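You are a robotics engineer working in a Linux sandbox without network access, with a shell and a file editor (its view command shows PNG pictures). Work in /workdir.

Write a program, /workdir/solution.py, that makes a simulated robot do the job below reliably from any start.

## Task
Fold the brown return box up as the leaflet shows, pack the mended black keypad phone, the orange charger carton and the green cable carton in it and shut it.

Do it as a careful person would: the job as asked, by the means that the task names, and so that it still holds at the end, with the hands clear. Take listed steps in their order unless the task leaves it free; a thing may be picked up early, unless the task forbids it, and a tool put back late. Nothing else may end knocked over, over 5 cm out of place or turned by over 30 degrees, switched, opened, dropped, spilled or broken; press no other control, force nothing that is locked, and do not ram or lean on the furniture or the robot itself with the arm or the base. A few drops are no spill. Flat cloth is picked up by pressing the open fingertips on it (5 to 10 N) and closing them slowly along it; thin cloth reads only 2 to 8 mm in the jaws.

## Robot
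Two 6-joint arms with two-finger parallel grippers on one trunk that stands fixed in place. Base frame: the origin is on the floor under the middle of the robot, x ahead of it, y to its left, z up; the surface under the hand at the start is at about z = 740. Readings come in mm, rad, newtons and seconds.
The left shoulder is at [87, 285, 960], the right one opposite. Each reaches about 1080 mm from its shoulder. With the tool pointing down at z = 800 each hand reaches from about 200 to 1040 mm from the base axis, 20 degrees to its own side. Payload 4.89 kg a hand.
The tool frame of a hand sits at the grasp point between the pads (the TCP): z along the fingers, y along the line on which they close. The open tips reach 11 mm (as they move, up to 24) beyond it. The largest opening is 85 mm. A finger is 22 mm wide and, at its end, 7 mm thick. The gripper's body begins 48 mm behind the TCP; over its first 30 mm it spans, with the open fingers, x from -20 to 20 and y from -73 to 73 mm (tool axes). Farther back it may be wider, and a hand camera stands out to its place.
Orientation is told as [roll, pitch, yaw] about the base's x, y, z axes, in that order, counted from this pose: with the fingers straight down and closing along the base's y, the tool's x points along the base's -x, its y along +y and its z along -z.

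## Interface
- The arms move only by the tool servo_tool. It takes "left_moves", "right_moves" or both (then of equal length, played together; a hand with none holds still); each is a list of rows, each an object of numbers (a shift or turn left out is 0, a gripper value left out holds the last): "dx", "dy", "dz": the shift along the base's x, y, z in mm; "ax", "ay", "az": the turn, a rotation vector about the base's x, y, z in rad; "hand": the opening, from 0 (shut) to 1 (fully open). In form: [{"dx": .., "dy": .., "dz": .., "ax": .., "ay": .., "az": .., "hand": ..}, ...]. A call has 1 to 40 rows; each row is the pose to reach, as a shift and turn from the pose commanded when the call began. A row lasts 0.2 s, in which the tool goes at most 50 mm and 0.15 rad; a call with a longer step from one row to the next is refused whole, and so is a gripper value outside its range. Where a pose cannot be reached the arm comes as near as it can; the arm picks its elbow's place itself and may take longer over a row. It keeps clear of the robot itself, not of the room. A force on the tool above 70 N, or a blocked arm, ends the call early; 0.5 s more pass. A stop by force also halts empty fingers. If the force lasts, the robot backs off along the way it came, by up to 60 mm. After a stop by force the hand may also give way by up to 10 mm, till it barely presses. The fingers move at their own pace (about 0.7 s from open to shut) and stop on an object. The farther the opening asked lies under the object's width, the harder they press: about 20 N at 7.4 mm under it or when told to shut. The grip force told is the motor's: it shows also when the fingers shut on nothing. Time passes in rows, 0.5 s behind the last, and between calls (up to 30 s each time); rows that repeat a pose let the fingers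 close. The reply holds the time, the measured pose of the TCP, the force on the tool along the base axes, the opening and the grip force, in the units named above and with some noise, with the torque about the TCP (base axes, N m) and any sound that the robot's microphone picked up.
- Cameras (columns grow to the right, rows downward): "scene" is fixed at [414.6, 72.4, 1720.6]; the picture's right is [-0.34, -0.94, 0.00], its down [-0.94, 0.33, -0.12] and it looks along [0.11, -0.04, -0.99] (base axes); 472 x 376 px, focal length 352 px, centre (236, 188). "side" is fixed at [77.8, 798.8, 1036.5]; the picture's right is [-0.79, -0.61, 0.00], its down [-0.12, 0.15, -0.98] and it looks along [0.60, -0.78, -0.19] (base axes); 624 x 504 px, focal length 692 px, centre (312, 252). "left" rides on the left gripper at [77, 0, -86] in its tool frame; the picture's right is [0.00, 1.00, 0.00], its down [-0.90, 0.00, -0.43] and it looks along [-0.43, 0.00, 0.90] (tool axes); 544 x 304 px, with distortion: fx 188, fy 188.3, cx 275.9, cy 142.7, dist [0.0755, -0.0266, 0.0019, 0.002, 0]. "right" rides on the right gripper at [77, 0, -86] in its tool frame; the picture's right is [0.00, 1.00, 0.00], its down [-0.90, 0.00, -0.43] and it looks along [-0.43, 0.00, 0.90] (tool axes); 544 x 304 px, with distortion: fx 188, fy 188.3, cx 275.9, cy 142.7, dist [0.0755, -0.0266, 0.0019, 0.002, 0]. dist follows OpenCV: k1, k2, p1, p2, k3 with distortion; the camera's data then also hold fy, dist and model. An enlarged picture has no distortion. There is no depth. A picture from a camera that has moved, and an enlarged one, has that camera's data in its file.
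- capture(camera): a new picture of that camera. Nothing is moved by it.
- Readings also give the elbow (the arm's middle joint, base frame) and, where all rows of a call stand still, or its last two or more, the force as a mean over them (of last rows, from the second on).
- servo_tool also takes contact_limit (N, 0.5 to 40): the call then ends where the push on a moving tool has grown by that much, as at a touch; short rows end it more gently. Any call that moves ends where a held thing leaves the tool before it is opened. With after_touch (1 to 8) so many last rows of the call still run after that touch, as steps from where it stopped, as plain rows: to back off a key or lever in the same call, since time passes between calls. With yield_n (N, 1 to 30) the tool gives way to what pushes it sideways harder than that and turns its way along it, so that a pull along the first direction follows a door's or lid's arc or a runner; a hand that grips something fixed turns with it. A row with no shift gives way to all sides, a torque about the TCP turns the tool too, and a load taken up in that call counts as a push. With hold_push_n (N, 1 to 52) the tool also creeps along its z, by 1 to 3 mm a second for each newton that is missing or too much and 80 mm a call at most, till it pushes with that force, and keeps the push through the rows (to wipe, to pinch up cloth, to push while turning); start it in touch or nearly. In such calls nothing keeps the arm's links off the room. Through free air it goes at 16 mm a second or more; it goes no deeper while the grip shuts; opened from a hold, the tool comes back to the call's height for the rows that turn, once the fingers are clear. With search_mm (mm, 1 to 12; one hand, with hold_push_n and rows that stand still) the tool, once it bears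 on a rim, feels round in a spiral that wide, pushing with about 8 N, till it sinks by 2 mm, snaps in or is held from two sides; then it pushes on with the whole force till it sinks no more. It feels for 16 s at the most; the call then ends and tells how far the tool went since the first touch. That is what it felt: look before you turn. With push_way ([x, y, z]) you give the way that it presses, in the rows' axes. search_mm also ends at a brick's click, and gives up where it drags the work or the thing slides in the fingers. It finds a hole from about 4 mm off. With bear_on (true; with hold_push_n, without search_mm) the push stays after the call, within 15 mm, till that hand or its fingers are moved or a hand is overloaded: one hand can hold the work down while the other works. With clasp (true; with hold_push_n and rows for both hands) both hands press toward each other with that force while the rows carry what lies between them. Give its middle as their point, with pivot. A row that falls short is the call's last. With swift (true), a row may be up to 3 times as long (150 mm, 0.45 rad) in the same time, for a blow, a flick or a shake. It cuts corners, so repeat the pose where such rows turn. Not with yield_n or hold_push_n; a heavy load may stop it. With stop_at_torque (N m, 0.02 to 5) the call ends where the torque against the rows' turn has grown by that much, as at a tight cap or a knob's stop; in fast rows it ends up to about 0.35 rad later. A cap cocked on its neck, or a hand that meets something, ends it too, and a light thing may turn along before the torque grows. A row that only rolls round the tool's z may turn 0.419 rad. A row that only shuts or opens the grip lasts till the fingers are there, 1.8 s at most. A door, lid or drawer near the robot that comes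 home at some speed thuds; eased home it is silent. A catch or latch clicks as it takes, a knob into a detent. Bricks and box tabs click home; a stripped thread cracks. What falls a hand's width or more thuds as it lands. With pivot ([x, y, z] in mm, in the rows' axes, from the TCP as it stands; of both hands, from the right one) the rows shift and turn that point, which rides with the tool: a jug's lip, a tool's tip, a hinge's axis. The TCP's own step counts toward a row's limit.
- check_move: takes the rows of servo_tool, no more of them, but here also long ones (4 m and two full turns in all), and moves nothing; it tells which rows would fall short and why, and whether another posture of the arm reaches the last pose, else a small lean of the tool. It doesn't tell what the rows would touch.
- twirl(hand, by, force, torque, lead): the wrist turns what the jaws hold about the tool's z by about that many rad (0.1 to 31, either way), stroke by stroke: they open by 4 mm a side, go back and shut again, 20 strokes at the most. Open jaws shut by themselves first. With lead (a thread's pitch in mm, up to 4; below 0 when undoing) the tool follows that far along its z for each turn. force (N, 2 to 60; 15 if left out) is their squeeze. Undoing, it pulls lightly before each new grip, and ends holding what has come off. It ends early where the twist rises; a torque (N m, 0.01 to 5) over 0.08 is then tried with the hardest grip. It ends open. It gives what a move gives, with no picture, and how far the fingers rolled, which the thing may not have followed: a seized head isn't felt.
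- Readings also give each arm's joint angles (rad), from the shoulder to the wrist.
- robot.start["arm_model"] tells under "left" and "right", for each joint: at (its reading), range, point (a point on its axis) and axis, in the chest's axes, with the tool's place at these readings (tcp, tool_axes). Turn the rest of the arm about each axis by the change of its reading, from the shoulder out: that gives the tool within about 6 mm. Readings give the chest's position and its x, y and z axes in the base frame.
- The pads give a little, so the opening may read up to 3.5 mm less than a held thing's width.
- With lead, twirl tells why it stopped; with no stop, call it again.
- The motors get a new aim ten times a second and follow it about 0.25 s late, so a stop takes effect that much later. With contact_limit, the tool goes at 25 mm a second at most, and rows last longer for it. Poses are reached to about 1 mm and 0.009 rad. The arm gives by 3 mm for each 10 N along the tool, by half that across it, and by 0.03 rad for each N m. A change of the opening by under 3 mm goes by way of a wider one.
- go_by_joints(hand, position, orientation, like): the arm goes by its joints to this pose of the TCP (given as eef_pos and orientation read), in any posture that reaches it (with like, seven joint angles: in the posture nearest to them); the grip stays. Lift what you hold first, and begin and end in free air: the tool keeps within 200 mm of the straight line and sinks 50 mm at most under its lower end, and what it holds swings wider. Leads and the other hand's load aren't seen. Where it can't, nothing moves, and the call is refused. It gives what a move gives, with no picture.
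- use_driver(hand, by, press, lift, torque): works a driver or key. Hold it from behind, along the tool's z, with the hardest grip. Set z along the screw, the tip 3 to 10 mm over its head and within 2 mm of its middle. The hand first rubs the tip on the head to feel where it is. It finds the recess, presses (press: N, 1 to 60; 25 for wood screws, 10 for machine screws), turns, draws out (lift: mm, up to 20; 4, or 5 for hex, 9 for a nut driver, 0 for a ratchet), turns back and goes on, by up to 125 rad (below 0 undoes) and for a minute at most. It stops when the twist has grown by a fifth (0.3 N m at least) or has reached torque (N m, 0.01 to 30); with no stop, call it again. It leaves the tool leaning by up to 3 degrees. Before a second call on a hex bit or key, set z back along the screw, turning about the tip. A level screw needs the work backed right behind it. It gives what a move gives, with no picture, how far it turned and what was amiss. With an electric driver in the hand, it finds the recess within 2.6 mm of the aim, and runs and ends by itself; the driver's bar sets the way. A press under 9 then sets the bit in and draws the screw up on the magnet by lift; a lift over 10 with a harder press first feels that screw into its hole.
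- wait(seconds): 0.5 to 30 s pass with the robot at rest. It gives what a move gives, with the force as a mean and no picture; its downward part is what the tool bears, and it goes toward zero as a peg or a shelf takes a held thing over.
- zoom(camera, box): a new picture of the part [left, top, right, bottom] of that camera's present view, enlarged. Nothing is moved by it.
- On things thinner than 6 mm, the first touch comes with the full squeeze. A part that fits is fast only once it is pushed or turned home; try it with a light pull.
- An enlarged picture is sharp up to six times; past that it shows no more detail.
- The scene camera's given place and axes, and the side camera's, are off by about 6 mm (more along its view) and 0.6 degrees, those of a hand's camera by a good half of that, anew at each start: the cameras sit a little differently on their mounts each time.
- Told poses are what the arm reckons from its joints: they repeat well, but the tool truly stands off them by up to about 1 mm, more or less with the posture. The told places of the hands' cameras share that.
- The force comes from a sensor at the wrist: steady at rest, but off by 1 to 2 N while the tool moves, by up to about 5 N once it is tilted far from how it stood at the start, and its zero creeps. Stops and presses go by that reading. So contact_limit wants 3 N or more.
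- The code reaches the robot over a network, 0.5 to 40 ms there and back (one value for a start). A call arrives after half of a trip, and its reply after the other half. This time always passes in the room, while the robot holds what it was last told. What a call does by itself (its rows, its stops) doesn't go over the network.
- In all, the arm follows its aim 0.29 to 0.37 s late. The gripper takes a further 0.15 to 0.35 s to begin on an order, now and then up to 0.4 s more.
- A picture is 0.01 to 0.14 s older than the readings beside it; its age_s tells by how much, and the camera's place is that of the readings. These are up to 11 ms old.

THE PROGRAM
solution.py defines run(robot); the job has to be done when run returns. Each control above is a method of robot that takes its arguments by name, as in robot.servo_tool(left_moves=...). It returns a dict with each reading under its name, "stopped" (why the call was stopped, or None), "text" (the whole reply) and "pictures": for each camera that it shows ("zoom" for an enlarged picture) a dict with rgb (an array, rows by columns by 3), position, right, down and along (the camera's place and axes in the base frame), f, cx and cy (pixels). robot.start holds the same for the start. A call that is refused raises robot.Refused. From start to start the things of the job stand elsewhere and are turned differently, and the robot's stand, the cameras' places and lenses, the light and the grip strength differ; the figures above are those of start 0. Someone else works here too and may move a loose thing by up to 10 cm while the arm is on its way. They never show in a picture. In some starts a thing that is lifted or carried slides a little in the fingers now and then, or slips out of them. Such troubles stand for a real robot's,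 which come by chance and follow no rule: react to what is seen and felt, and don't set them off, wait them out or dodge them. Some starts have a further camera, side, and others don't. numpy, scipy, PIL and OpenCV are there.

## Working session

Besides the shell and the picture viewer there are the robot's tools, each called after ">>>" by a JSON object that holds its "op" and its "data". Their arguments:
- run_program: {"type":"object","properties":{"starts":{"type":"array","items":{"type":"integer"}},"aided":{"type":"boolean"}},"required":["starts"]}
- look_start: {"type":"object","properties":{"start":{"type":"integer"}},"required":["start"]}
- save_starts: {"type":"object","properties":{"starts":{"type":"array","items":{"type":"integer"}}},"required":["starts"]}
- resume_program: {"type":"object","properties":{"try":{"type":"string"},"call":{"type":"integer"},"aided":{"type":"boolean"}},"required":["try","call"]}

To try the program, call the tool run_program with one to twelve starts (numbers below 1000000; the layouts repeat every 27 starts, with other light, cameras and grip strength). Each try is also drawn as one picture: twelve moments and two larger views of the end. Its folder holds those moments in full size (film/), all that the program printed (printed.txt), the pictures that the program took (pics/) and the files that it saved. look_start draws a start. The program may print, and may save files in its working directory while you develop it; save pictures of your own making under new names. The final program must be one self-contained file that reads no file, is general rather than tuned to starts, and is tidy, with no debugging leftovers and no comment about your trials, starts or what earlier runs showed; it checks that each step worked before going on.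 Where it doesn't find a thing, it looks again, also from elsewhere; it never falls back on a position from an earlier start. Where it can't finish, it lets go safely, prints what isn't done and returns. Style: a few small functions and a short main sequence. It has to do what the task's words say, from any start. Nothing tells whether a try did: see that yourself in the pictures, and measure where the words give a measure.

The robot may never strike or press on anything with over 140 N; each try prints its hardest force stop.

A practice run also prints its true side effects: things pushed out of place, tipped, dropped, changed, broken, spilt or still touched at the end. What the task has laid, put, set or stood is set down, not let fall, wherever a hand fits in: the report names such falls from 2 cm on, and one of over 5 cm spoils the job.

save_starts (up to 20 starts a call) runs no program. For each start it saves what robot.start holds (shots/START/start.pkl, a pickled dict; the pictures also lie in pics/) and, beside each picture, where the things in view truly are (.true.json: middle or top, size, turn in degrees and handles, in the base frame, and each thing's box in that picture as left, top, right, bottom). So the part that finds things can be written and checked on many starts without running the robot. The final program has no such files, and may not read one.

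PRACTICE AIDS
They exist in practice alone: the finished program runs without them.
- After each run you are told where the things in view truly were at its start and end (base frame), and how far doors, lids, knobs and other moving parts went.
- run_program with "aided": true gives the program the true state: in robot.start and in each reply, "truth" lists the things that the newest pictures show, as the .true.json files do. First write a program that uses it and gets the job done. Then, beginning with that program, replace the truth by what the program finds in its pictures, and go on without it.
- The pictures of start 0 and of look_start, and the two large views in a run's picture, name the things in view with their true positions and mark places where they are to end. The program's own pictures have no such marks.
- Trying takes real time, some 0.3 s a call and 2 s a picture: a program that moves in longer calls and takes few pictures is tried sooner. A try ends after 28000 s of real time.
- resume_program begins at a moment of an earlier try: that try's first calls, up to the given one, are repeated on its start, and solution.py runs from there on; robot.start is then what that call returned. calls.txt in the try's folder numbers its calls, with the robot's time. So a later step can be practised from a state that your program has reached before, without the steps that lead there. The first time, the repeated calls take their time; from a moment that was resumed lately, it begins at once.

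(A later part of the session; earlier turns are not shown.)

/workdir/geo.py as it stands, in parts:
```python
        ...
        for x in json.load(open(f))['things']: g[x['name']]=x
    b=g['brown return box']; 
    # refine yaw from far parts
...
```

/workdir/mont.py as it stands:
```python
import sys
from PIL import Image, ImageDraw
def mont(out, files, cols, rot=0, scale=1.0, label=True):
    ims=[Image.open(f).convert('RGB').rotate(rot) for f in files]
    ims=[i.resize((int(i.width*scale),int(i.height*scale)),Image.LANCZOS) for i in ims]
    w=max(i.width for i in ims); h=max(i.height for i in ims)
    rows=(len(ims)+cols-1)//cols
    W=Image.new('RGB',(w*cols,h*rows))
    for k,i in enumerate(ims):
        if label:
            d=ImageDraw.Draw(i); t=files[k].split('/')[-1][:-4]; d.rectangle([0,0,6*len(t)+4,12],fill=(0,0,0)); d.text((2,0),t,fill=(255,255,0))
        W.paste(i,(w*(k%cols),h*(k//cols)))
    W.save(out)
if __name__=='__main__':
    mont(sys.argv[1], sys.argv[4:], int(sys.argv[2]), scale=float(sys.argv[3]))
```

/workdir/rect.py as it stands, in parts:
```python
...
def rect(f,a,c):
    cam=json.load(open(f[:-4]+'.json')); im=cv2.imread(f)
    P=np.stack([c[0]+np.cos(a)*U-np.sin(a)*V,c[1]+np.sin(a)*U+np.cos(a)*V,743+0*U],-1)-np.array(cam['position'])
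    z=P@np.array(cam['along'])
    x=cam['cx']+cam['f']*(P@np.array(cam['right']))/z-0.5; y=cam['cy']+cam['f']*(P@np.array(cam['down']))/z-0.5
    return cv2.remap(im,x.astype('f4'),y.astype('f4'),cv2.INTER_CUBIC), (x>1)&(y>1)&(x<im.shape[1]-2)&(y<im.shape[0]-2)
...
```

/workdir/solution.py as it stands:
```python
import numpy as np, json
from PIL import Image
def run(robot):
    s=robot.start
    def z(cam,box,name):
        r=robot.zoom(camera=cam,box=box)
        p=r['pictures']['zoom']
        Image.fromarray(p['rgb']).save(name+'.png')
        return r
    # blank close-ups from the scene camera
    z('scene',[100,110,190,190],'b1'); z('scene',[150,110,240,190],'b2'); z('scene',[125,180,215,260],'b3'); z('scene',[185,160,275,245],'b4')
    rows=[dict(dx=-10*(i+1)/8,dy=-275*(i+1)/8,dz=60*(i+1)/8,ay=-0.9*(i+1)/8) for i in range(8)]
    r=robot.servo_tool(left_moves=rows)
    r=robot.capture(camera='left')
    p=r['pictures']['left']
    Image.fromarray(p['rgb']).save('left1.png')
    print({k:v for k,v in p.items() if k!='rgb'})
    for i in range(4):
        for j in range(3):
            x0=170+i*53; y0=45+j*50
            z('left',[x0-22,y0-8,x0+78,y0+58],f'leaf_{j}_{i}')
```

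View /workdir/pics/rect.png

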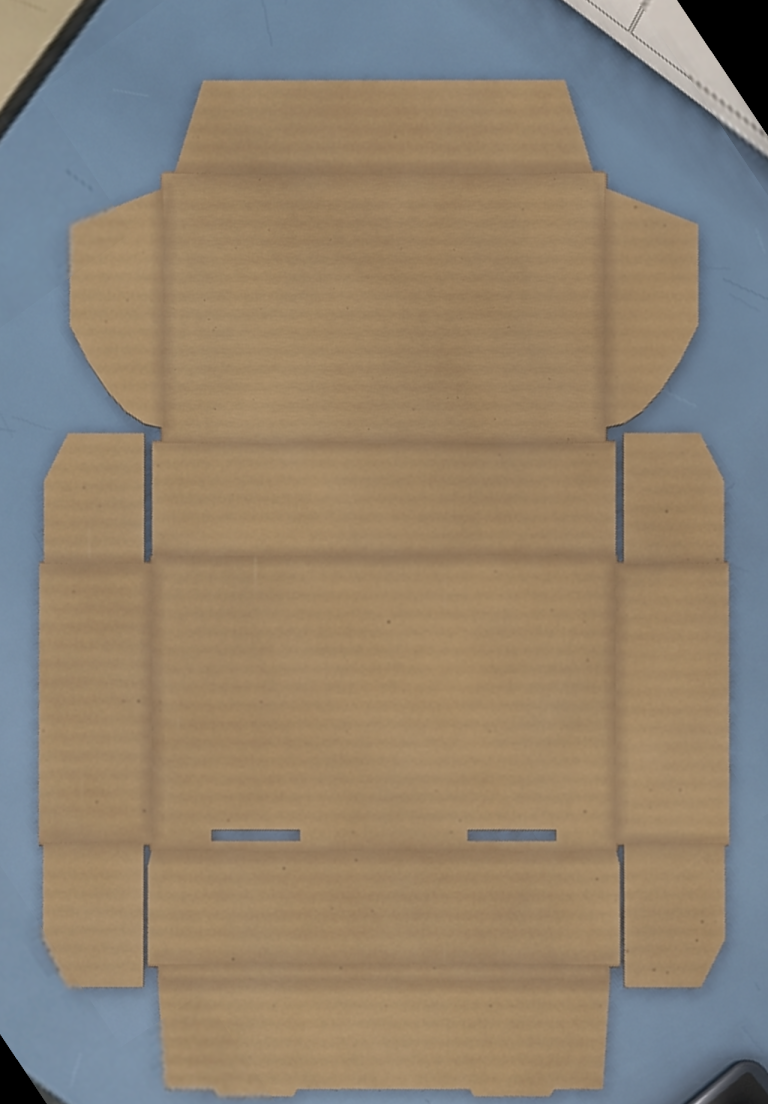

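```bash
cd /workdir; mkdir -p dev; cat > dev/lib0.py <<'EOF'
import numpy as np, json, time, cv2
from PIL import Image
from scipy.spatial.transform import Rotation as Rot, Slerp
np.set_printoptions(precision=1, suppress=True, linewidth=200)
R0=np.diag([-1.,1,-1])
def rz(a): return Rot.from_euler('z',a,degrees=True).as_matrix()
def ry(a): return Rot.from_euler('y',a,degrees=True).as_matrix()
def rx(a): return Rot.from_euler('x',a,degrees=True).as_matrix()
V=lambda *a: np.array(a,float)
def tip_len(opening):
    return float(np.interp(opening,[0,20,40,60,85],[24,23.5,22,18.5,11]))
class Bot:
    def __init__(s,robot):
        s.robot=robot; s.r=robot.start; s.cmd={}; s.truth={}; s.n=0
        s.note(s.r)
        for h in ('left','right'): s.sync(h)
    def note(s,r):
        if 'left_eef_pos' in r: s.r=r
        for t in r.get('truth') or []: s.truth[t['name'].replace('brown return box ','')]=t
        s.fresh=[t['name'].replace('brown return box ','') for t in r.get('truth') or []]
        return r
    def pose(s,h):
        return np.array(s.r[h+'_eef_pos'],float), Rot.from_euler('xyz',s.r[h+'_orientation']).as_matrix()@R0
    def force(s,h): return np.array(s.r[h+'_contact_force'],float)
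    def sync(s,h): s.cmd[h]=s.pose(h)
    def rows(s,h,way,mm,rad):
        """way: list of (p,R,hand)"""
        out=[]; p,R=s.cmd[h]
        for w in way:
            q,Q=w[0],w[1]; g=w[2] if len(w)>2 else None
            if Q is None: Q=R
            rv=Rot.from_matrix(Q@R.T).as_rotvec()
            n=max(1,int(np.ceil(max(np.linalg.norm(q-p)/mm,np.linalg.norm(rv)/rad)-1e-6)))
            for i in range(1,n+1): out.append((p+(q-p)*i/n,Rot.from_rotvec(rv*i/n).as_matrix()@R,g))
            p,R=q,Q
        return out
    def play(s,paths,**kw):
        n=max(len(v) for v in paths.values())
        paths={h:v+[v[-1]]*(n-len(v)) for h,v in paths.items()}
        for k in range(0,n,40):
            args={}
            for h,v in paths.items():
                p0,Q0=s.cmd[h]; rows=[]
                for p,R,g in v[k:k+40]:
                    d=p-p0; a=Rot.from_matrix(R@Q0.T).as_rotvec()
                    row=dict(zip(('dx','dy','dz','ax','ay','az'),map(float,[*d,*a])))
                    if g is not None: row['hand']=float(np.clip(g/85,0,1))
                    rows.append(row)
                args[h+'_moves']=rows
            r=s.note(s.robot.servo_tool(**args,**kw))
            for h,v in paths.items():
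                s.cmd[h]=v[k:k+40][-1][:2]
                if r['stopped'] or 'hold_push_n' in kw or 'yield_n' in kw: s.sync(h)
            if r['stopped']: 
                print('   stopped:',r['stopped']); break
        return r
    def go(s,h,*way,mm=40,rad=0.12,**kw):
        return s.play({h:s.rows(h,way,mm,rad)},**kw)
    def go2(s,L,R,mm=40,rad=0.12,**kw):
        return s.play({'left':s.rows('left',L,mm,rad),'right':s.rows('right',R,mm,rad)},**kw)
    def shift(s,h,d,**kw): return s.go(h,(s.cmd[h][0]+np.array(d,float),None),**kw)
    def zoom_at(s,cam,p,size,name=None):
        c=s.cams[cam]; d=np.array(p)-c['position']; z=d@c['along']
        x=c['cx']+c['f']*(d@c['right'])/z; y=c['cy']+c['f']*(d@c['down'])/z; w=c['f']*size/z/2
        H,W=c['rgb'].shape[:2]; hh=w*H/W
        box=[int(max(0,x-w)),int(max(0,y-hh)),int(min(W,x+w)),int(min(H,y+hh))]
        r=s.note(s.robot.zoom(camera=cam,box=box))
        if name: s.save(r['pictures']['zoom'],name)
        return r['pictures']['zoom']
    def snap(s,cam,name=None):
        r=s.note(s.robot.capture(camera=cam)); p=r['pictures'][cam]
        if not hasattr(s,'cams'): s.cams={}
        s.cams[cam]=p
        if name: s.save(p,name)
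        return p
    def save(s,p,name):
        s.n+=1; Image.fromarray(p['rgb']).save(f'v{s.n:02d}_{name}.png')
    def angles(s):
        return ' '.join(f"{n}={s.truth[n]['now']:.0f}" for n in s.fresh if 'now' in s.truth[n] and abs(s.truth[n]['now'])>=0.5)
    def show(s,tag,*hs):
        b=s.truth.get('brown return box',{})
        print(f"[{s.r['t']:.0f}] {tag}:",*[f"{h[0]} p={s.pose(h)[0]} e={s.pose(h)[0]-s.cmd[h][0]} F={s.force(h)} o={s.r[h+'_opening']}" for h in hs],'|',b.get('centre'),b.get('yaw'),b.get('tilt'),s.angles())
def true_frame(bot):
    T=bot.truth; b=T['brown return box']; c=np.array(b['centre'][:2]); a=b['yaw']
    return V(c[0],c[1],740), rz(a)
EOF
cat > dev/e1.py <<'EOF'
def run(robot):
    b=Bot(robot); b.cams=dict(robot.start['pictures'])
    O,B=true_frame(b)
    W=lambda u,v,z: O+B@V(u,v,z)
    BR=B@rz(90)   # world-like frame: x toward the lid, y toward the left side
    # holder
    RL=BR@rx(-20)@R0
    RR=BR@rx(8)@R0
    print(RL[:,2],RR[:,2])
    b.go2([(W(-50,0,120)-RL[:,2]*24,RL,0)],[(W(220,0,150),RR,85)])
    b.show('up','left','right')
    b.zoom_at('side',b.pose('left')[0]+V(0,0,70),300,'lefthand')
    b.go('left',(W(-50,0,15)-RL[:,2]*24,RL,0))
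    b.go('left',(W(-50,0,-5)-RL[:,2]*24,RL,0),mm=2,contact_limit=8)
    print(b.r['text'])
    b.show('hold','left')
    tip=lambda p,R: p-R[:,2]*11+R[:,1]*42.5   # TCP for the -y pad tip at p
    b.go('right',(tip(W(152,0,60),RR),RR),(tip(W(152,0,10),RR),RR))
    b.show('above','left','right')
    b.go('right',(tip(W(152,0,-6),RR),RR),mm=1.5,contact_limit=3)
    b.show('table','left','right')
    b.zoom_at('scene',W(120,0,0),300,'scene')
    b.snap('right','r0')
    for i in range(6):
        b.shift('right',B@V(-2,0,0),mm=2); b.show('in','left','right')
    for i in range(10):
        b.shift('right',B@V(-0.4*i,0,3),mm=2); b.show('lift','left','right')
    b.snap('right','r1'); b.zoom_at('side',W(60,0,40),350,'side')
    b.show('end','right')
EOF
cat > mk.sh <<'EOF'
#!/bin/bash
cd /workdir; cat "$@" > solution.py; python3 -m py_compile solution.py
EOF
chmod +x mk.sh; ./mk.sh dev/lib0.py dev/e1.py
```

```text
(no output)
```

>>> {"op": "run_program", "data": {"starts": [24], "aided": true}}

```text
start 24: the program ran to its end; ended at 26 s after 26 calls; force stops 0; side effects: return box is still touched; picture: runs/005_start24/film.png
truly, at the start (base frame, mm): brown return box middle [524.0, 34.0, 741.0], turned -95.0 degrees; mended black keypad phone middle [507.0, -213.0, 748.0], turned -139.0 degrees; brown return box inside top [525.0, 34.0, 743.0], turned -95.0 degrees; orange charger carton middle [645.0, -195.0, 752.0], turned 56.0 degrees; green cable carton middle [777.0, -201.0, 749.0], turned -100.0 degrees; brown return box left side middle [535.0, 153.0, 741.0], turned to 0.0 degrees (shut 90.0, open 0.0); brown return box left back ear middle [619.0, 145.0, 741.0], turned to 0.0 degrees (shut 90.0, open 0.0); brown return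 box back wall middle [609.0, 26.0, 741.0], turned to -0.0 degrees (shut 90.0, open 0.0); brown return box left front ear middle [448.0, 161.0, 741.0], turned to -0.0 degrees (shut 90.0, open 0.0); yellow polishing cloth middle [503.0, -472.0, 760.0], its own corners [[578.0, -421.0, 741.0], [560.0, -513.0, 743.0], [438.0, -547.0, 741.0], [525.0, -409.0, 750.0]], 24% lying open; brown return box front wall middle [439.0, 41.0, 741.0], turned to -0.0 degrees (shut 90.0, open 0.0); brown return box left lid wing middle [701.0, 127.0, 741.0], turned to 0.0 degrees (shut 90.0, open 0.0); brown return box wall top middle [412.0, 44.0, 741.0], turned to -0.0 degrees (shut 90.0, open 0.0); brown return box lid middle [688.0, 19.0, 741.0], turned to -0.0 degrees (shut 90.0, open 0.0); brown return box inner wall middle [386.0, 46.0, 741.0], turned to -0.0 degrees (shut 90.0, open 0.0); green bench cloth middle [724.0, -476.0, 765.0], its own corners [[644.0, -461.0, 755.0], [642.0, -536.0, 745.0], [688.0, -518.0, 767.0], [749.0, -366.0, 741.0]], 22% lying open
truly, at the end (base frame, mm): brown return box middle [524.0, 37.0, 741.0], turned -95.0 degrees; mended black keypad phone middle [507.0, -213.0, 748.0], turned -139.0 degrees; brown return box inside top [526.0, 37.0, 743.0], turned -95.0 degrees; orange charger carton middle [645.0, -195.0, 752.0], turned 56.0 degrees; green cable carton middle [777.0, -201.0, 749.0], turned -100.0 degrees; brown return box right side middle [513.0, -83.0, 742.0], turned to 1.2 degrees (shut 90.0, open 0.0); brown return box left side middle [535.0, 156.0, 742.0], turned to 0.1 degrees (shut 90.0, open 0.0); brown return box right back ear middle [598.0, -91.0, 742.0], turned to 0.0 degrees (shut 90.0, open 0.0); brown return box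 back wall middle [609.0, 29.0, 742.0], turned to 0.0 degrees (shut 90.0, open 0.0); brown return box front wall middle [439.0, 45.0, 742.0], turned to 0.0 degrees (shut 90.0, open 0.0); brown return box right front ear middle [426.0, -75.0, 742.0], turned to 0.0 degrees (shut 90.0, open 0.0); brown return box left back ear middle [620.0, 148.0, 742.0], turned to 0.0 degrees (shut 90.0, open 0.0); brown return box left front ear middle [448.0, 164.0, 742.0], turned to 0.0 degrees (shut 90.0, open 0.0); brown return box wall top middle [413.0, 47.0, 742.0], turned to -0.0 degrees (shut 90.0, open 0.0); brown return box inner wall middle [386.0, 49.0, 742.0], turned to -0.0 degrees (shut 90.0, open 0.0); brown return box right lid wing middle [682.0, -88.0, 742.0], turned to -0.0 degrees (shut 90.0, open 0.0)
truly, parts that move: brown return box left side turns from 90 (shut) to 0 (open) degrees: 0 at the start, 0 to 0.1 on the way, 0.1 at the end; brown return box left back ear turns from 90 (shut) to 0 (open) degrees: 0 at the start, 0 to 0 on the way, 0 at the end; brown return box back wall turns from 90 (shut) to 0 (open) degrees: -0 at the start, -0 to -0 on the way, 0 at the end; brown return box left front ear turns from 90 (shut) to 0 (open) degrees: -0 at the start, -0 to -0 on the way, 0 at the end; brown return box front wall turns from 90 (shut) to 0 (open) degrees: -0 at the start, -0 to -0 on the way, 0 at the end; brown return box left lid wing turns from 90 (shut) to 0 (open) degrees: 0 at the start, 0 to 0 on the way, 0 at the end; brown return box wall top turns from 90 (shut) to 0 (open) degrees: -0 at the start, -0 to -0 on the way, -0 at the end; brown return box lid turns from 90 (shut) to 0 (open) degrees: -0 at the start, -0 to -0 on the way, -0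 at the end
0.2] F=[-0.8  0.7 -0.2] o=0.0 r p=[515.6 -69.  757.5] e=[0.8 0.7 0.1] F=[ 0.   0.5 -0.1] o=85.1 | [524.0, 34.0, 741.0] -95.0 0 
[14] in: l p=[529.5  91.5 766.7] e=[-0.1  0.   0.3] F=[-1.   1.1 -0.4] o=0.0 r p=[515.5 -67.8 757.3] e=[ 0.5 -0.1 -0.1] F=[ 0.   0.  -0.1] o=85.1 | [524.0, 34.0, 741.0] -95.0 0 
[15] in: l p=[529.5  91.5 766.7] e=[-0.1  0.   0.3] F=[-1.   0.9 -0.5] o=0.0 r p=[514.9 -65.5 757.5] e=[-0.2  0.2  0.1] F=[-0.1 -0.1  0.4] o=85.1 | [524.0, 36.0, 741.0] -95.0 0 
[16] lift: l p=[529.6  91.6 766.6] e=[0.  0.1 0.2] F=[-1.3  0.7 -0.4] o=0.0 r p=[516.  -65.1 760.5] e=[0.9 0.6 0.1] F=[-0.1  0.4  0. ] o=85.1 | [524.0, 37.0, 741.0] -95.0 0 right side=1
[17] lift: l p=[529.5  91.5 766.6] e=[-0.1  0.   0.2] F=[-1.6  0.9 -0.5] o=0.0 r p=[515.9 -65.2 763.1] e=[ 0.7  0.1 -0.3] F=[-0.2  0.6  0.3] o=85.1 | [524.0, 37.0, 741.0] -95.0 0 right side=1
[18] lift: l p=[529.5  91.5 766.7] e=[-0.1  0.   0.3] F=[-1.7  0.6 -0.7] o=0.0 r p=[516.1 -63.9 766.1] e=[ 0.8  0.7 -0.3] F=[ 0.3  0.5 -0.2] o=85.1 | [524.0, 37.0, 741.0] -95.0 0 right side=1
[19] lift: l p=[529.5  91.5 766.7] e=[-0.1  0.   0.3] F=[-1.5  0.8 -1. ] o=0.0 r p=[515.4 -63.  769. ] e=[ 0.   0.4 -0.4] F=[ 0.2  0.7 -0.1] o=85.1 | [524.0, 37.0, 741.0] -95.0 0 right side=1
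[20] lift: l p=[529.5  91.5 766.7] e=[-0.1  0.   0.3] F=[-1.6  0.9 -0.7] o=0.0 r p=[515.7 -61.7 771.9] e=[ 0.2  0.1 -0.5] F=[-0.4  0.6  0.1] o=85.1 | [524.0, 37.0, 741.0] -95.0 0 right side=1
[21] lift: l p=[529.5  91.5 766.6] e=[-0.1  0.   0.2] F=[-1.8  1.2 -0.4] o=0.0 r p=[516.4 -59.7 775.1] e=[ 0.7  0.1 -0.3] F=[0.2 0.5 0. ] o=85.1 | [524.0, 37.0, 741.0] -95.0 0 right side=1
[22] lift: l p=[529.5  91.5 766.6] e=[-0.1  0.   0.2] F=[-1.6  1.3 -0.6] o=0.0 r p=[516.2 -57.  778.5] e=[0.3 0.4 0.1] F=[0.1 0.5 0.4] o=85.1 | [524.0, 37.0, 741.0] -95.0 0 right side=1
[24] lift: l p=[529.5  91.5 766.7] e=[-0.1  0.   0.3] F=[-1.5  1.3 -0.3] o=0.0 r p=[516.4 -54.2 780.8] e=[ 0.3  0.4 -0.6] F=[-0.2  0.1  0.5] o=85.1 | [524.0, 37.0, 741.0] -95.0 0 right side=1
[25] lift: l p=[529.5  91.5 766.6] e=[-0.1  0.   0.2] F=[-1.1  0.6 -0.7] o=0.0 r p=[516.8 -51.4 784.4] e=[0.4 0.  0. ] F=[0.2 0.  0.5] o=85.1 | [524.0, 37.0, 741.0] -95.0 0 right side=1
[26] lift: l p=[529.5  91.5 766.7] e=[-0.1  0.   0.3] F=[-1.2  1.2 -0.6] o=0.0 r p=[516.7 -47.5 787.3] e=[-0.   0.3 -0.1] F=[0.1 0.4 0.1] o=85.1 | [524.0, 37.0, 741.0] -95.0 0 right side=1
[26] end: r p=[516.7 -47.5 787.3] e=[-0.   0.3 -0.1] F=[0.1 0.4 0.1] o=85.1 | [524.0, 37.0, 741.0] -95.0 0 right side=1
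```

```bash
cd /workdir; head -42 runs/005_start24/printed.txt | cut -c1-220; python3 mont.py pics/m.png 2 1.0 runs/005_start24/v*.png
```

```text
[-0.  -0.3 -0.9] [ 0.   0.1 -1. ]
[2] up: l p=[528.8  91.6 882.7] e=[-0.3 -0.4  0.1] F=[-2.   0.9 -0.7] o=0.0 r p=[ 504.9 -185.3  889.7] e=[ 0.1 -0.1 -0.3] F=[0.1 0.2 0.2] o=85.1 | [524.0, 34.0, 741.0] -95.0 0 
   stopped: stopped in row 10 (left hand): the force on the tool changed by as much as was asked; the commanded pose now lies on the row's line, as far along as the tool got
t: 5.5
left_eef_pos: [529.6, 91.5, 766.4]
left_orientation: [-0.353, 0.0, -0.091]
left_contact_force: [-1.4, 1.0, 1.7]
left_wrist_torque: [-0.18, -0.15, 0.08]
left_opening: 0.0
left_grip_force: 33.1
left_joint angles: [0.222, 0.538, 0.0, 2.063, 2.649, 1.222, 0.14]
left_elbow: [271.0, 364.9, 1325.1]
right_eef_pos: [505.0, -185.6, 889.7]
right_orientation: [0.136, 0.0, -0.091]
right_contact_force: [0.6, 0.7, 0.4]
right_wrist_torque: [-0.11, 0.1, 0.01]
right_opening: 85.1
right_grip_force: 0.1
right_joint angles: [0.148, 0.161, 0.0, 2.112, 2.304, 1.438, 0.241]
right_elbow: [126.0, -402.7, 1379.9]
left joints allow a turn about the tool's z of: [3.142, -2.793]
chest position: [0.0, 0.0, 960.0]
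chest axes: [[1.0, 0.0, 0.0], [0.0, 1.0, 0.0], [0.0, 0.0, 1.0]]
stopped in row 10 (left hand): the force on the tool changed by as much as was asked; the commanded pose now lies on the row's line, as far along as the tool got
[6] hold: l p=[529.6  91.5 766.4] e=[0. 0. 0.] F=[-1.4  1.   1.7] o=0.0 | [524.0, 34.0, 741.0] -95.0 0 
[7] above: l p=[529.5  91.5 766.4] e=[-0.1  0.   0. ] F=[-1.4  0.2  2.1] o=0.0 r p=[513.5 -76.9 766.3] e=[-0.8  0.1 -0.5] F=[0.1 0.3 0.5] o=85.1 | [524.0, 34.0, 741.0] -95.0 0 
   stopped: stopped in row 9 (right hand): the force on the tool changed by as much as was asked; the commanded pose now lies on the row's line, as far along as the tool got
[10] table: l p=[529.5  91.5 766.6] e=[-0.1  0.   0.2] F=[-0.7  0.2  0.2] o=0.0 r p=[514.1 -77.7 757.4] e=[0. 0. 0.] F=[0.3 0.5 1. ] o=85.1 | [524.0, 34.0, 741.0] -95.0 0 
[11] in: l p=[529.5  91.5 766.7] e=[-0.1  0.   0.3] F=[-1.3  0.4 -0.1] o=0.0 r p=[514.9 -75.3 757.2] e=[ 0.6  0.4 -0.2] F=[0.  0.5 0.2] o=85.1 | [524.0, 34.0, 741.0] -95.0 0 
[12] in: l p=[529.5  91.5 766.7] e=[-0.1  0.   0.3] F=[-1.5  1.   0.2] o=0.0 r p=[514.7 -73.3 757.3] e=[ 0.3  0.4 -0.1] F=[ 0.2 -0.1  0.2] o=85.1 | [524.0, 34.0, 741.0] -95.0 0 
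[12] in: l p=[529.5  91.5 766.7] e=[-0.1  0.   0.3] F=[-1.4  0.4 -0.4] o=0.0 r p=[514.9 -71.8 757.5] e=[ 0.3 -0.1  0.1] F=[0.3 0.3 0.4] o=85.1 | [524.0, 34.0, 741.0] -95.0 0 
[13] in: l p=[529.5  91.5 766.6] e=[-0.1  0.   0.2] F=[-0.8  0.7 -0.2] o=0.0 r p=[515.6 -69.  757.5] e=[0.8 0.7 0.1] F=[ 0.   0.5 -0.1] o=85.1 | [524.0, 34.0, 741.0] -95.0 0 
[14] in: l p=[529.5  91.5 766.7] e=[-0.1  0.   0.3] F=[-1.   1.1 -0.4] o=0.0 r p=[515.5 -67.8 757.3] e=[ 0.5 -0.1 -0.1] F=[ 0.   0.  -0.1] o=85.1 | [524.0, 34.0, 741.0] -95.0 0 
[15] in: l p=[529.5  91.5 766.7] e=[-0.1  0.   0.3] F=[-1.   0.9 -0.5] o=0.0 r p=[514.9 -65.5 757.5] e=[-0.2  0.2  0.1] F=[-0.1 -0.1  0.4] o=85.1 | [524.0, 36.0, 741.0] -95.0 0 
[16] lift: l p=[529.6  91.6 766.6] e=[0.  0.1 0.2] F=[-1.3  0.7 -0.4] o=0.0 r p=[516.  -65.1 760.5] e=[0.9 0.6 0.1] F=[-0.1  0.4  0. ] o=85.1 | [524.0, 37.0, 741.0] -95.0 0 right side=1
[17] lift: l p=[529.5  91.5 766.6] e=[-0.1  0.   0.2] F=[-1.6  0.9 -0.5] o=0.0 r p=[515.9 -65.2 763.1] e=[ 0.7  0.1 -0.3] F=[-0.2  0.6  0.3] o=85.1 | [524.0, 37.0, 741.0] -95.0 0 right side=1
[18] lift: l p=[529.5  91.5 766.7] e=[-0.1  0.   0.3] F=[-1.7  0.6 -0.7] o=0.0 r p=[516.1 -63.9 766.1] e=[ 0.8  0.7 -0.3] F=[ 0.3  0.5 -0.2] o=85.1 | [524.0, 37.0, 741.0] -95.0 0 right side=1
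[19] lift: l p=[529.5  91.5 766.7] e=[-0.1  0.   0.3] F=[-1.5  0.8 -1. ] o=0.0 r p=[515.4 -63.  769. ] e=[ 0.   0.4 -0.4] F=[ 0.2  0.7 -0.1] o=85.1 | [524.0, 37.0, 741.0] -95.0 0 right side=1
[20] lift: l p=[529.5  91.5 766.7] e=[-0.1  0.   0.3] F=[-1.6  0.9 -0.7] o=0.0 r p=[515.7 -61.7 771.9] e=[ 0.2  0.1 -0.5] F=[-0.4  0.6  0.1] o=85.1 | [524.0, 37.0, 741.0] -95.0 0 right side=1
[21] lift: l p=[529.5  91.5 766.6] e=[-0.1  0.   0.2] F=[-1.8  1.2 -0.4] o=0.0 r p=[516.4 -59.7 775.1] e=[ 0.7  0.1 -0.3] F=[0.2 0.5 0. ] o=85.1 | [524.0, 37.0, 741.0] -95.0 0 right side=1
[22] lift: l p=[529.5  91.5 766.6] e=[-0.1  0.   0.2] F=[-1.6  1.3 -0.6] o=0.0 r p=[516.2 -57.  778.5] e=[0.3 0.4 0.1] F=[0.1 0.5 0.4] o=85.1 | [524.0, 37.0, 741.0] -95.0 0 right side=1
[24] lift: l p=[529.5  91.5 766.7] e=[-0.1  0.   0.3] F=[-1.5  1.3 -0.3] o=0.0 r p=[516.4 -54.2 780.8] e=[ 0.3  0.4 -0.6] F=[-0.2  0.1  0.5] o=85.1 | [524.0, 37.0, 741.0] -95.0 0 right side=1
```

View /workdir/pics/m.png

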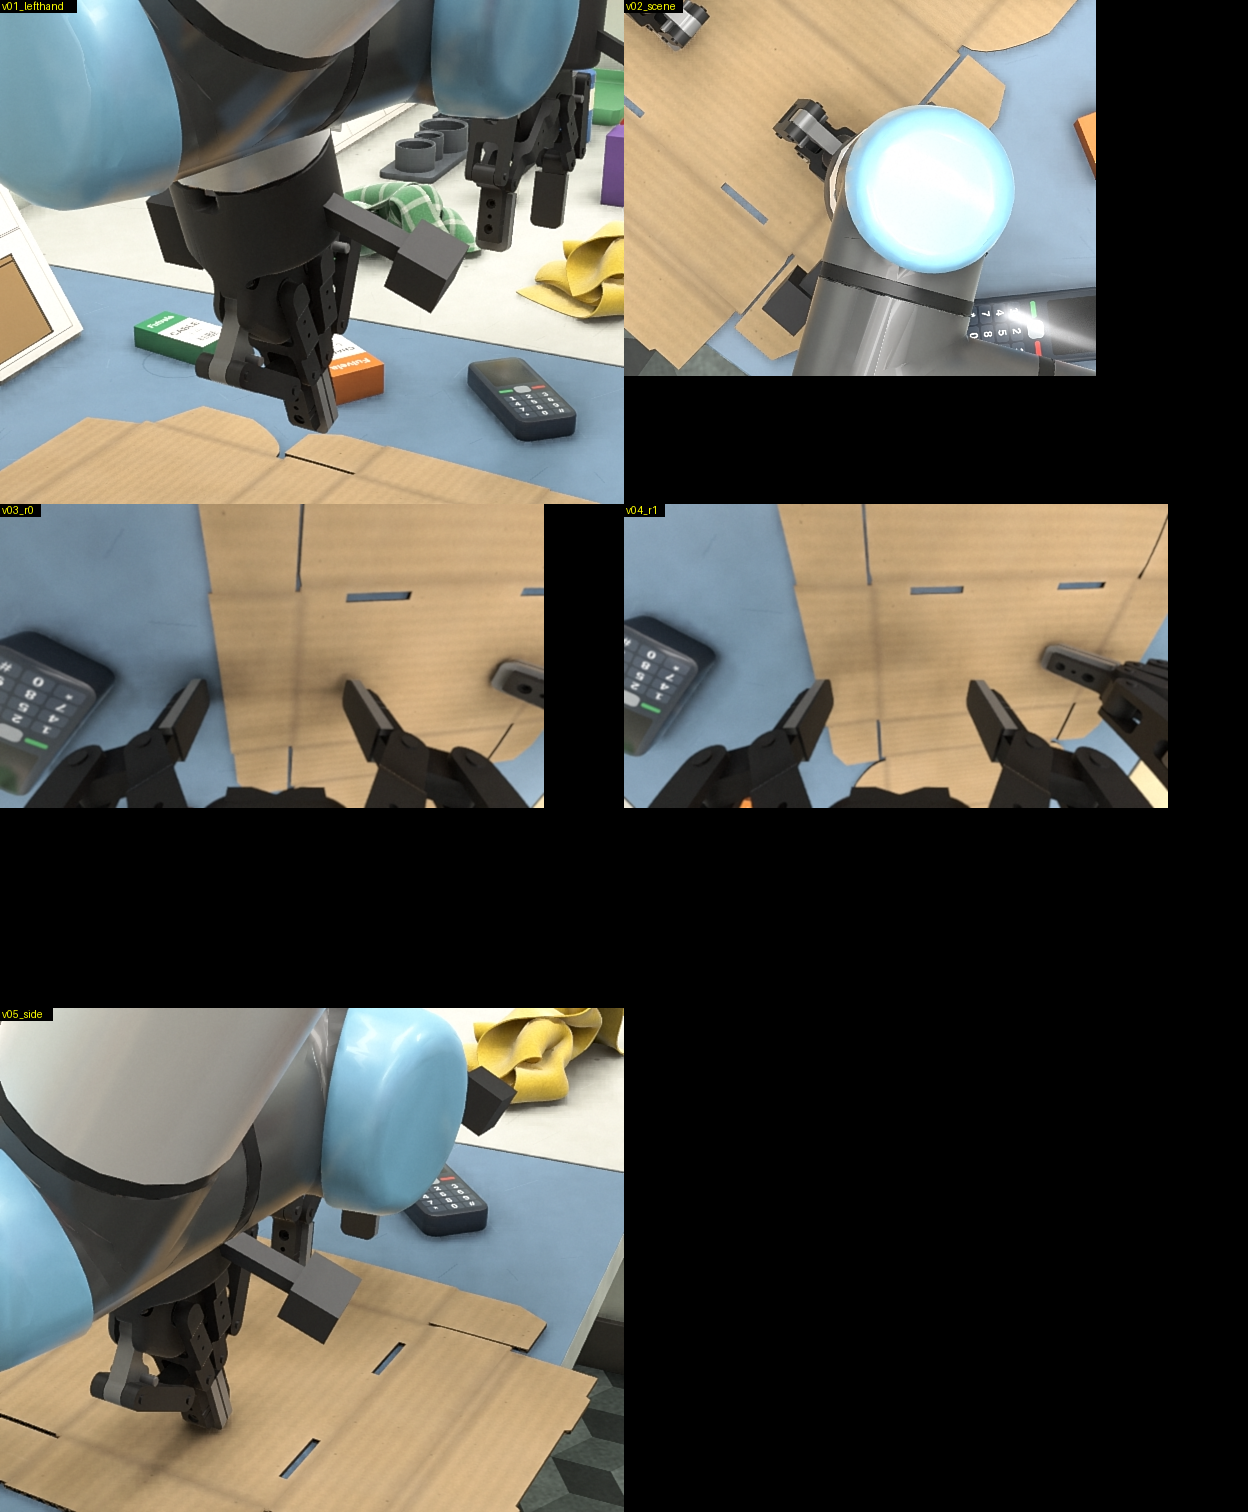

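```bash
cd /workdir; cat >> dev/lib0.py <<'EOF'
import builtins
def print(*a):
    with open('log.txt','a') as f: builtins.print(*a,file=f)
EOF
sed -i "s/print('   stopped:',r\['stopped'\]); break/print('   stopped:',r['stopped'][:90]); break/" dev/lib0.py
cat > dev/e1.py <<'EOF'
def run(robot):
    b=Bot(robot); b.cams=dict(robot.start['pictures'])
    O,B=true_frame(b)
    W=lambda u,v,z: O+B@V(u,v,z)
    BR=B@rz(90)   # world-like frame: x toward the lid, y toward the left side
    RL=BR@rx(-20)@R0
    RR=BR@rx(8)@R0
    b.go2([(W(-50,0,120)-RL[:,2]*24,RL,0)],[(W(220,0,150),RR,85)])
    b.go('left',(W(-50,0,10)-RL[:,2]*24,RL,0))
    b.go('left',(W(-50,0,0)-RL[:,2]*24,RL,0),mm=2)
    b.show('hold','left')
    tip=lambda p,R: p-R[:,2]*11+R[:,1]*42.5   # TCP for the -y pad tip at p
    b.go('right',(tip(W(148,0,60),RR),RR),(tip(W(148,0,10),RR),RR))
    b.go('right',(tip(W(148,0,1.2),RR),RR),mm=1.5)
    b.show('table','left','right')
    b.snap('right')
    for i in range(6):
        b.shift('right',B@V(-1,0,0),mm=2); b.show('in','right')
    for a in list(range(3,30,3))+list(range(30,100,10)):
        t=np.radians(a); r=45.5
        b.go('right',(tip(W(96.5+r*np.cos(t),0,1.2+r*np.sin(t)*(1 if a<30 else 0.9)),RR),RR),mm=2); b.show(f'lift{a}','right')
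        if a in (15,50,90): b.snap('right','r1')
    b.go('right',(tip(W(150,0,40),RR),RR),mm=10); b.show('rel','right')
    b.note(robot.wait(seconds=5)); b.show('5s','right')
    b.note(robot.wait(seconds=25)); b.show('30s','right')
    b.snap('right','r2')
EOF
./mk.sh dev/lib0.py dev/e1.py
```

```text
(no output)
```

>>> {"op": "run_program", "data": {"starts": [24], "aided": true}}

```text
start 24: the program ran to its end; ended at 66 s after 35 calls; force stops 0; side effects: return box is still touched; picture: runs/006_start24/film.png
truly, at the start (base frame, mm): brown return box middle [524.0, 34.0, 741.0], turned -95.0 degrees; mended black keypad phone middle [507.0, -213.0, 748.0], turned -139.0 degrees; brown return box inside top [525.0, 34.0, 743.0], turned -95.0 degrees; orange charger carton middle [645.0, -195.0, 752.0], turned 56.0 degrees; green cable carton middle [777.0, -201.0, 749.0], turned -100.0 degrees; brown return box left side middle [535.0, 153.0, 741.0], turned to 0.0 degrees (shut 90.0, open 0.0); brown return box left back ear middle [619.0, 145.0, 741.0], turned to 0.0 degrees (shut 90.0, open 0.0); brown return box back wall middle [609.0, 26.0, 741.0], turned to -0.0 degrees (shut 90.0, open 0.0); brown return box left front ear middle [448.0, 161.0, 741.0], turned to -0.0 degrees (shut 90.0, open 0.0); yellow polishing cloth middle [503.0, -472.0, 760.0], its own corners [[578.0, -421.0, 741.0], [560.0, -513.0, 743.0], [438.0, -547.0, 741.0], [525.0, -409.0, 750.0]], 24% lying open; brown return box front wall middle [439.0, 41.0, 741.0], turned to -0.0 degrees (shut 90.0, open 0.0); brown return box left lid wing middle [701.0, 127.0, 741.0], turned to 0.0 degrees (shut 90.0, open 0.0); brown return box wall top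 middle [412.0, 44.0, 741.0], turned to -0.0 degrees (shut 90.0, open 0.0); brown return box lid middle [688.0, 19.0, 741.0], turned to -0.0 degrees (shut 90.0, open 0.0); brown return box inner wall middle [386.0, 46.0, 741.0], turned to -0.0 degrees (shut 90.0, open 0.0); green bench cloth middle [724.0, -476.0, 765.0], its own corners [[644.0, -461.0, 755.0], [642.0, -536.0, 745.0], [688.0, -518.0, 767.0], [749.0, -366.0, 741.0]], 22% lying open
truly, at the end (base frame, mm): brown return box middle [524.0, 34.0, 741.0], turned -95.0 degrees; mended black keypad phone middle [507.0, -213.0, 748.0], turned -139.0 degrees; brown return box inside top [526.0, 33.0, 743.0], turned -95.0 degrees; orange charger carton middle [645.0, -195.0, 752.0], turned 56.0 degrees; green cable carton middle [777.0, -201.0, 749.0], turned -100.0 degrees; brown return box right side middle [513.0, -86.0, 742.0], turned to 0.0 degrees (shut 90.0, open 0.0); brown return box left side middle [535.0, 153.0, 741.0], turned to 0.0 degrees (shut 90.0, open 0.0); brown return box right back ear middle [597.0, -93.0, 742.0], turned to 0.0 degrees (shut 90.0, open 0.0); brown return box right front ear middle [426.0, -78.0, 742.0], turned to -0.0 degrees (shut 90.0, open 0.0); brown return box back wall middle [609.0, 26.0, 741.0], turned to 0.0 degrees (shut 90.0, open 0.0); brown return box front wall middle [439.0, 41.0, 742.0], turned to 0.0 degrees (shut 90.0, open 0.0); brown return box left back ear middle [619.0, 145.0, 742.0], turned to 0.0 degrees (shut 90.0, open 0.0); brown return box left front ear middle [448.0, 161.0, 742.0], turned to 0.0 degrees (shut 90.0, open 0.0); brown return box wall top middle [412.0, 44.0, 742.0], turned to -0.0 degrees (shut 90.0, open 0.0); brown return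 box inner wall middle [386.0, 46.0, 742.0], turned to -0.0 degrees (shut 90.0, open 0.0); brown return box lid middle [689.0, 19.0, 742.0], turned to -0.0 degrees (shut 90.0, open 0.0)
truly, parts that move: brown return box left side turns from 90 (shut) to 0 (open) degrees: 0 at the start, 0 to 0 on the way, 0 at the end; brown return box left back ear turns from 90 (shut) to 0 (open) degrees: 0 at the start, 0 to 0 on the way, 0 at the end; brown return box back wall turns from 90 (shut) to 0 (open) degrees: -0 at the start, -0 to -0 on the way, 0 at the end; brown return box left front ear turns from 90 (shut) to 0 (open) degrees: -0 at the start, -0 to -0 on the way, 0 at the end; brown return box front wall turns from 90 (shut) to 0 (open) degrees: -0 at the start, -0 to -0 on the way, 0 at the end; brown return box left lid wing turns from 90 (shut) to 0 (open) degrees: 0 at the start, 0 to 0 on the way, 0 at the end; brown return box wall top turns from 90 (shut) to 0 (open) degrees: -0 at the start, -0 to -0 on the way, -0 at the end; brown return box lid turns from 90 (shut) to 0 (open) degrees: -0 at the start, -0 to -0 on the way, -0 at the end
```

```bash
cd /workdir; cat > last.sh <<'EOF'
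#!/bin/bash
d=$(ls -d /workdir/runs/* | sort -V | tail -1); echo $d; cut -c1-${2:-220} $d/log.txt | tail -${1:-60}; tail -5 $d/printed.txt
ls $d/v*.png >/dev/null 2>&1 && python3 /workdir/mont.py /workdir/pics/m.png ${3:-3} ${4:-0.8} $d/v*.png
EOF
chmod +x last.sh; ./last.sh
```

```text
/workdir/runs/006_start24
[4] hold: l p=[529.3  91.5 765.8] e=[ 0.2 -0.5  3.2] F=[-3.4  1.5  8.4] o=0.0 | [524.0, 34.0, 741.0] -95.0 0 
[8] table: l p=[529.3  91.5 765.7] e=[ 0.2 -0.5  3.1] F=[-3.8  1.3  8.6] o=0.0 r p=[514.2 -73.1 758.1] e=[-0.4 -0.1  0.1] F=[ 0.3 -0.1  0.5] o=85.1 | [524.0, 34.0, 741.0] -95.0 0 
[9] in: r p=[515.  -72.5 758.3] e=[ 0.3 -0.5  0.3] F=[0.5 0.4 0.3] o=85.1 | [524.0, 34.0, 741.0] -95.0 0 
[10] in: r p=[514.6 -71.5 757.9] e=[-0.2 -0.5 -0.1] F=[0.4 0.6 0. ] o=85.1 | [524.0, 34.0, 741.0] -95.0 0 
[11] in: r p=[514.7 -69.7 757.8] e=[-0.2  0.3 -0.2] F=[-0.1  0.3  0.1] o=85.1 | [524.0, 34.0, 741.0] -95.0 0 
[12] in: r p=[514.6 -69.9 758. ] e=[-0.4 -0.8 -0. ] F=[-0.1  0.3  0.1] o=85.1 | [524.0, 34.0, 741.0] -95.0 0 
[12] in: r p=[514.9 -68.4 758.1] e=[-0.2 -0.3  0.1] F=[0.  0.4 0.1] o=85.1 | [524.0, 34.0, 741.0] -95.0 0 
[13] in: r p=[514.7 -67.4 758.9] e=[-0.5 -0.3  0.9] F=[ 0.3 -0.6  1.3] o=85.1 | [524.0, 34.0, 741.0] -95.0 0 
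[14] lift3: r p=[514.9 -67.3 760.2] e=[-0.3 -0.3 -0.2] F=[0.2 0.2 0. ] o=85.1 | [524.0, 34.0, 741.0] -95.0 0 
[15] lift6: r p=[515.2 -67.2 763.3] e=[ 0.  -0.4  0.5] F=[-0.4  0.6  0.2] o=85.1 | [524.0, 34.0, 741.0] -95.0 0 
[16] lift9: r p=[514.8 -67.1 765.2] e=[-0.4 -0.6  0.1] F=[-0.1  0.2 -0.4] o=85.1 | [524.0, 34.0, 741.0] -95.0 0 
[18] lift12: r p=[514.8 -65.8 767.4] e=[-0.4  0.3 -0.1] F=[-0.5  0.3 -0.1] o=85.1 | [524.0, 34.0, 741.0] -95.0 0 
[19] lift15: r p=[514.8 -66.  769.7] e=[-0.5 -0.5 -0.1] F=[-0.2  0.5  0. ] o=85.1 | [524.0, 34.0, 741.0] -95.0 0 
[20] lift18: r p=[514.9 -64.6 771.7] e=[-0.5  0.2 -0.4] F=[-0.2  0.5  0.2] o=85.1 | [524.0, 34.0, 741.0] -95.0 0 
[21] lift21: r p=[515.4 -64.1 774.3] e=[-0.  -0.1 -0. ] F=[-0.2  0.3  0.1] o=85.1 | [524.0, 34.0, 741.0] -95.0 0 
[22] lift24: r p=[514.5 -63.  776.4] e=[-1.   0.1 -0.1] F=[-0.1  0.3  0.3] o=85.1 | [524.0, 34.0, 741.0] -95.0 0 
[23] lift27: r p=[516.  -62.2 778.9] e=[ 0.4 -0.1  0.2] F=[-0.1 -0.1  0.4] o=85.1 | [524.0, 34.0, 741.0] -95.0 0 
[24] lift30: r p=[515.2 -61.3 779. ] e=[-0.5 -0.3  0.5] F=[0.1 0.1 0. ] o=85.1 | [524.0, 34.0, 741.0] -95.0 0 
[25] lift40: r p=[515.8 -56.8 784.5] e=[-0.3 -0.3  0.2] F=[0.  0.  0.1] o=85.1 | [524.0, 34.0, 741.0] -95.0 0 
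[27] lift50: r p=[516.6 -50.9 788.8] e=[ 0.  -0.  -0.6] F=[ 0.  -0.1  0.1] o=85.1 | [524.0, 34.0, 741.0] -95.0 0 
[28] lift60: r p=[516.8 -44.7 793.5] e=[-0.3 -0.3  0. ] F=[0.1 0.1 0.3] o=85.1 | [524.0, 34.0, 741.0] -95.0 0 
[30] lift70: r p=[517.6 -37.8 796. ] e=[-0.2 -0.6 -0.5] F=[-0.3  0.2  0.1] o=85.1 | [524.0, 34.0, 741.0] -95.0 0 
[31] lift80: r p=[518.  -29.9 798.4] e=[-0.4 -0.3  0.1] F=[-0.4  0.5  0.1] o=85.1 | [524.0, 34.0, 741.0] -95.0 0 
[32] lift90: r p=[518.9 -21.3 798.7] e=[-0.2  0.4 -0.3] F=[-0.1  0.5  0.4] o=85.1 | [524.0, 34.0, 741.0] -95.0 0 
[34] rel: r p=[514.2 -75.1 797. ] e=[-0.3 -0.1  0.2] F=[0.4 0.  0.4] o=85.1 | [524.0, 34.0, 741.0] -95.0 0 
[40] 5s: r p=[514.2 -75.  796.9] e=[-0.3  0.   0.1] F=[0.1 0.6 0.3] o=85.1 | [524.0, 34.0, 741.0] -95.0 0 
[66] 30s: r p=[514.2 -75.  796.9] e=[-0.3  0.   0.1] F=[0.2 0.5 0.5] o=85.1 | [524.0, 34.0, 741.0] -95.0 0 
```

```bash
cd /workdir; cat > dev/e2.py <<'EOF'
def run(robot):
    b=Bot(robot); b.cams=dict(robot.start['pictures'])
    O,B=true_frame(b)
    W=lambda u,v,z: O+B@V(u,v,z)
    BR=B@rz(90)
    RL=BR@rx(-20)@R0
    b.go2([(W(-50,0,120)-RL[:,2]*24,RL,0)],[(W(220,0,150),BR@R0,85)])
    b.go('left',(W(-50,0,10)-RL[:,2]*24,RL,0))
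    b.go('left',(W(-50,0,-3)-RL[:,2]*24,RL,0),mm=2)
    b.show('hold','left')
    first=True
    def ang(): return b.truth['right side']['now']
    for name,R,g,off in [('pad3',BR@rx(3)@R0,85,V(0,-42.5,11)),('pad8',BR@rx(8)@R0,85,V(0,-42.5,11)),('pad20',BR@rx(20)@R0,85,V(0,-42.5,11)),
                         ('shut0',BR@R0,0,V(0,7,24)),('side0',BR@rz(90)@R0,0,V(-11,0,24)),('shut30',BR@rx(30)@R0,0,V(0,7,24))]:
        tip=lambda p: p-R@off
        b.go('right',(tip(W(149,0,60)),R,g),(tip(W(149,0,60)),R,g),(tip(W(149,0,15)),R))
        b.go('right',(tip(W(149,0,-6)),R),mm=1.5,contact_limit=3)
        if first: b.snap('right'); first=False
        z0=(b.pose('right')[0]+R@off)[2]-740
        print(name,'table at tip z',round(z0,1), b.force('right'))
        if name=='shut30': z0=z0
        for u in (147,145,144,143,142,141):
            b.go('right',(tip(W(u,0,z0-0.3)),R),mm=2)
            print('   u',u,B.T@(b.pose('right')[0]+R@off-O),B.T@b.force('right'),ang(),b.truth['brown return box']['centre'])
        for a in (3,6,10,15,20):
            t=np.radians(a); r=44.5
            b.go('right',(tip(W(96.5+r*np.cos(t),0,z0+r*np.sin(t))),R),mm=2)
            print('   a',a,B.T@(b.pose('right')[0]+R@off-O),B.T@b.force('right'),ang())
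        b.go('right',(tip(W(150,0,20)),R),(tip(W(150,0,60)),R),mm=10)
        print('   released',ang())
        if ang()>2:
            b.go('right',(tip(W(130,0,60)),R),(tip(W(130,0,z0+3)),R),(tip(W(130,0,60)),R),mm=10); print('   flattened',ang())
EOF
./mk.sh dev/lib0.py dev/e2.py
```

```text
(no output)
```

>>> {"op": "run_program", "data": {"starts": [24], "aided": true}}

```text
start 24: the program ran to its end; ended at 111 s after 88 calls; force stops 0; side effects: return box is still touched; picture: runs/007_start24/film.png
truly, at the start (base frame, mm): brown return box middle [524.0, 34.0, 741.0], turned -95.0 degrees; mended black keypad phone middle [507.0, -213.0, 748.0], turned -139.0 degrees; brown return box inside top [525.0, 34.0, 743.0], turned -95.0 degrees; orange charger carton middle [645.0, -195.0, 752.0], turned 56.0 degrees; green cable carton middle [777.0, -201.0, 749.0], turned -100.0 degrees; brown return box left side middle [535.0, 153.0, 741.0], turned to 0.0 degrees (shut 90.0, open 0.0); brown return box left back ear middle [619.0, 145.0, 741.0], turned to 0.0 degrees (shut 90.0, open 0.0); brown return box back wall middle [609.0, 26.0, 741.0], turned to -0.0 degrees (shut 90.0, open 0.0); brown return box left front ear middle [448.0, 161.0, 741.0], turned to -0.0 degrees (shut 90.0, open 0.0); yellow polishing cloth middle [503.0, -472.0, 760.0], its own corners [[578.0, -421.0, 741.0], [560.0, -513.0, 743.0], [438.0, -547.0, 741.0], [525.0, -409.0, 750.0]], 24% lying open; brown return box front wall middle [439.0, 41.0, 741.0], turned to -0.0 degrees (shut 90.0, open 0.0); brown return box left lid wing middle [701.0, 127.0, 741.0], turned to 0.0 degrees (shut 90.0, open 0.0); brown return box wall top middle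 [412.0, 44.0, 741.0], turned to -0.0 degrees (shut 90.0, open 0.0); brown return box lid middle [688.0, 19.0, 741.0], turned to -0.0 degrees (shut 90.0, open 0.0); brown return box inner wall middle [386.0, 46.0, 741.0], turned to -0.0 degrees (shut 90.0, open 0.0); green bench cloth middle [724.0, -476.0, 765.0], its own corners [[644.0, -461.0, 755.0], [642.0, -536.0, 745.0], [688.0, -518.0, 767.0], [749.0, -366.0, 741.0]], 22% lying open
truly, at the end (base frame, mm): brown return box middle [525.0, 36.0, 741.0], turned -95.0 degrees; mended black keypad phone middle [507.0, -213.0, 748.0], turned -139.0 degrees; brown return box inside top [527.0, 36.0, 743.0], turned -95.0 degrees; orange charger carton middle [645.0, -195.0, 752.0], turned 56.0 degrees; green cable carton middle [777.0, -201.0, 749.0], turned -100.0 degrees; brown return box left side middle [536.0, 156.0, 742.0], turned to 1.1 degrees (shut 90.0, open 0.0); brown return box right side middle [514.0, -83.0, 742.0], turned to 0.4 degrees (shut 90.0, open 0.0); brown return box front wall middle [440.0, 44.0, 741.0], turned to 0.0 degrees (shut 90.0, open 0.0); brown return box back wall middle [610.0, 28.0, 741.0], turned to 0.0 degrees (shut 90.0, open 0.0); brown return box left back ear middle [621.0, 148.0, 742.0], turned to 0.0 degrees (shut 90.0, open 0.0); brown return box left front ear middle [449.0, 164.0, 742.0], turned to -0.0 degrees (shut 90.0, open 0.0); brown return box right back ear middle [598.0, -91.0, 742.0], turned to 0.0 degrees (shut 90.0, open 0.0); brown return box right front ear middle [427.0, -75.0, 742.0], turned to -0.0 degrees (shut 90.0, open 0.0); brown return box wall top middle [413.0, 47.0, 741.0], turned to -0.0 degrees (shut 90.0, open 0.0); brown return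 box inner wall middle [387.0, 49.0, 741.0], turned to -0.0 degrees (shut 90.0, open 0.0); brown return box lid middle [690.0, 21.0, 741.0], turned to -0.0 degrees (shut 90.0, open 0.0)
truly, parts that move: brown return box left side turns from 90 (shut) to 0 (open) degrees: 0 at the start, 0 to 1.9 on the way, 1.1 at the end; brown return box left back ear turns from 90 (shut) to 0 (open) degrees: 0 at the start, 0 to 0 on the way, 0 at the end; brown return box back wall turns from 90 (shut) to 0 (open) degrees: -0 at the start, -0 to 0.5 on the way, 0 at the end; brown return box left front ear turns from 90 (shut) to 0 (open) degrees: -0 at the start, -0 to -0 on the way, -0 at the end; brown return box front wall turns from 90 (shut) to 0 (open) degrees: -0 at the start, -0 to -0 on the way, 0 at the end; brown return box left lid wing turns from 90 (shut) to 0 (open) degrees: 0 at the start, 0 to 0 on the way, 0 at the end; brown return box wall top turns from 90 (shut) to 0 (open) degrees: -0 at the start, -0 to -0 on the way, -0 at the end; brown return box lid turns from 90 (shut) to 0 (open) degrees: -0 at the start, -0 to -0 on the way, -0 at the end
```

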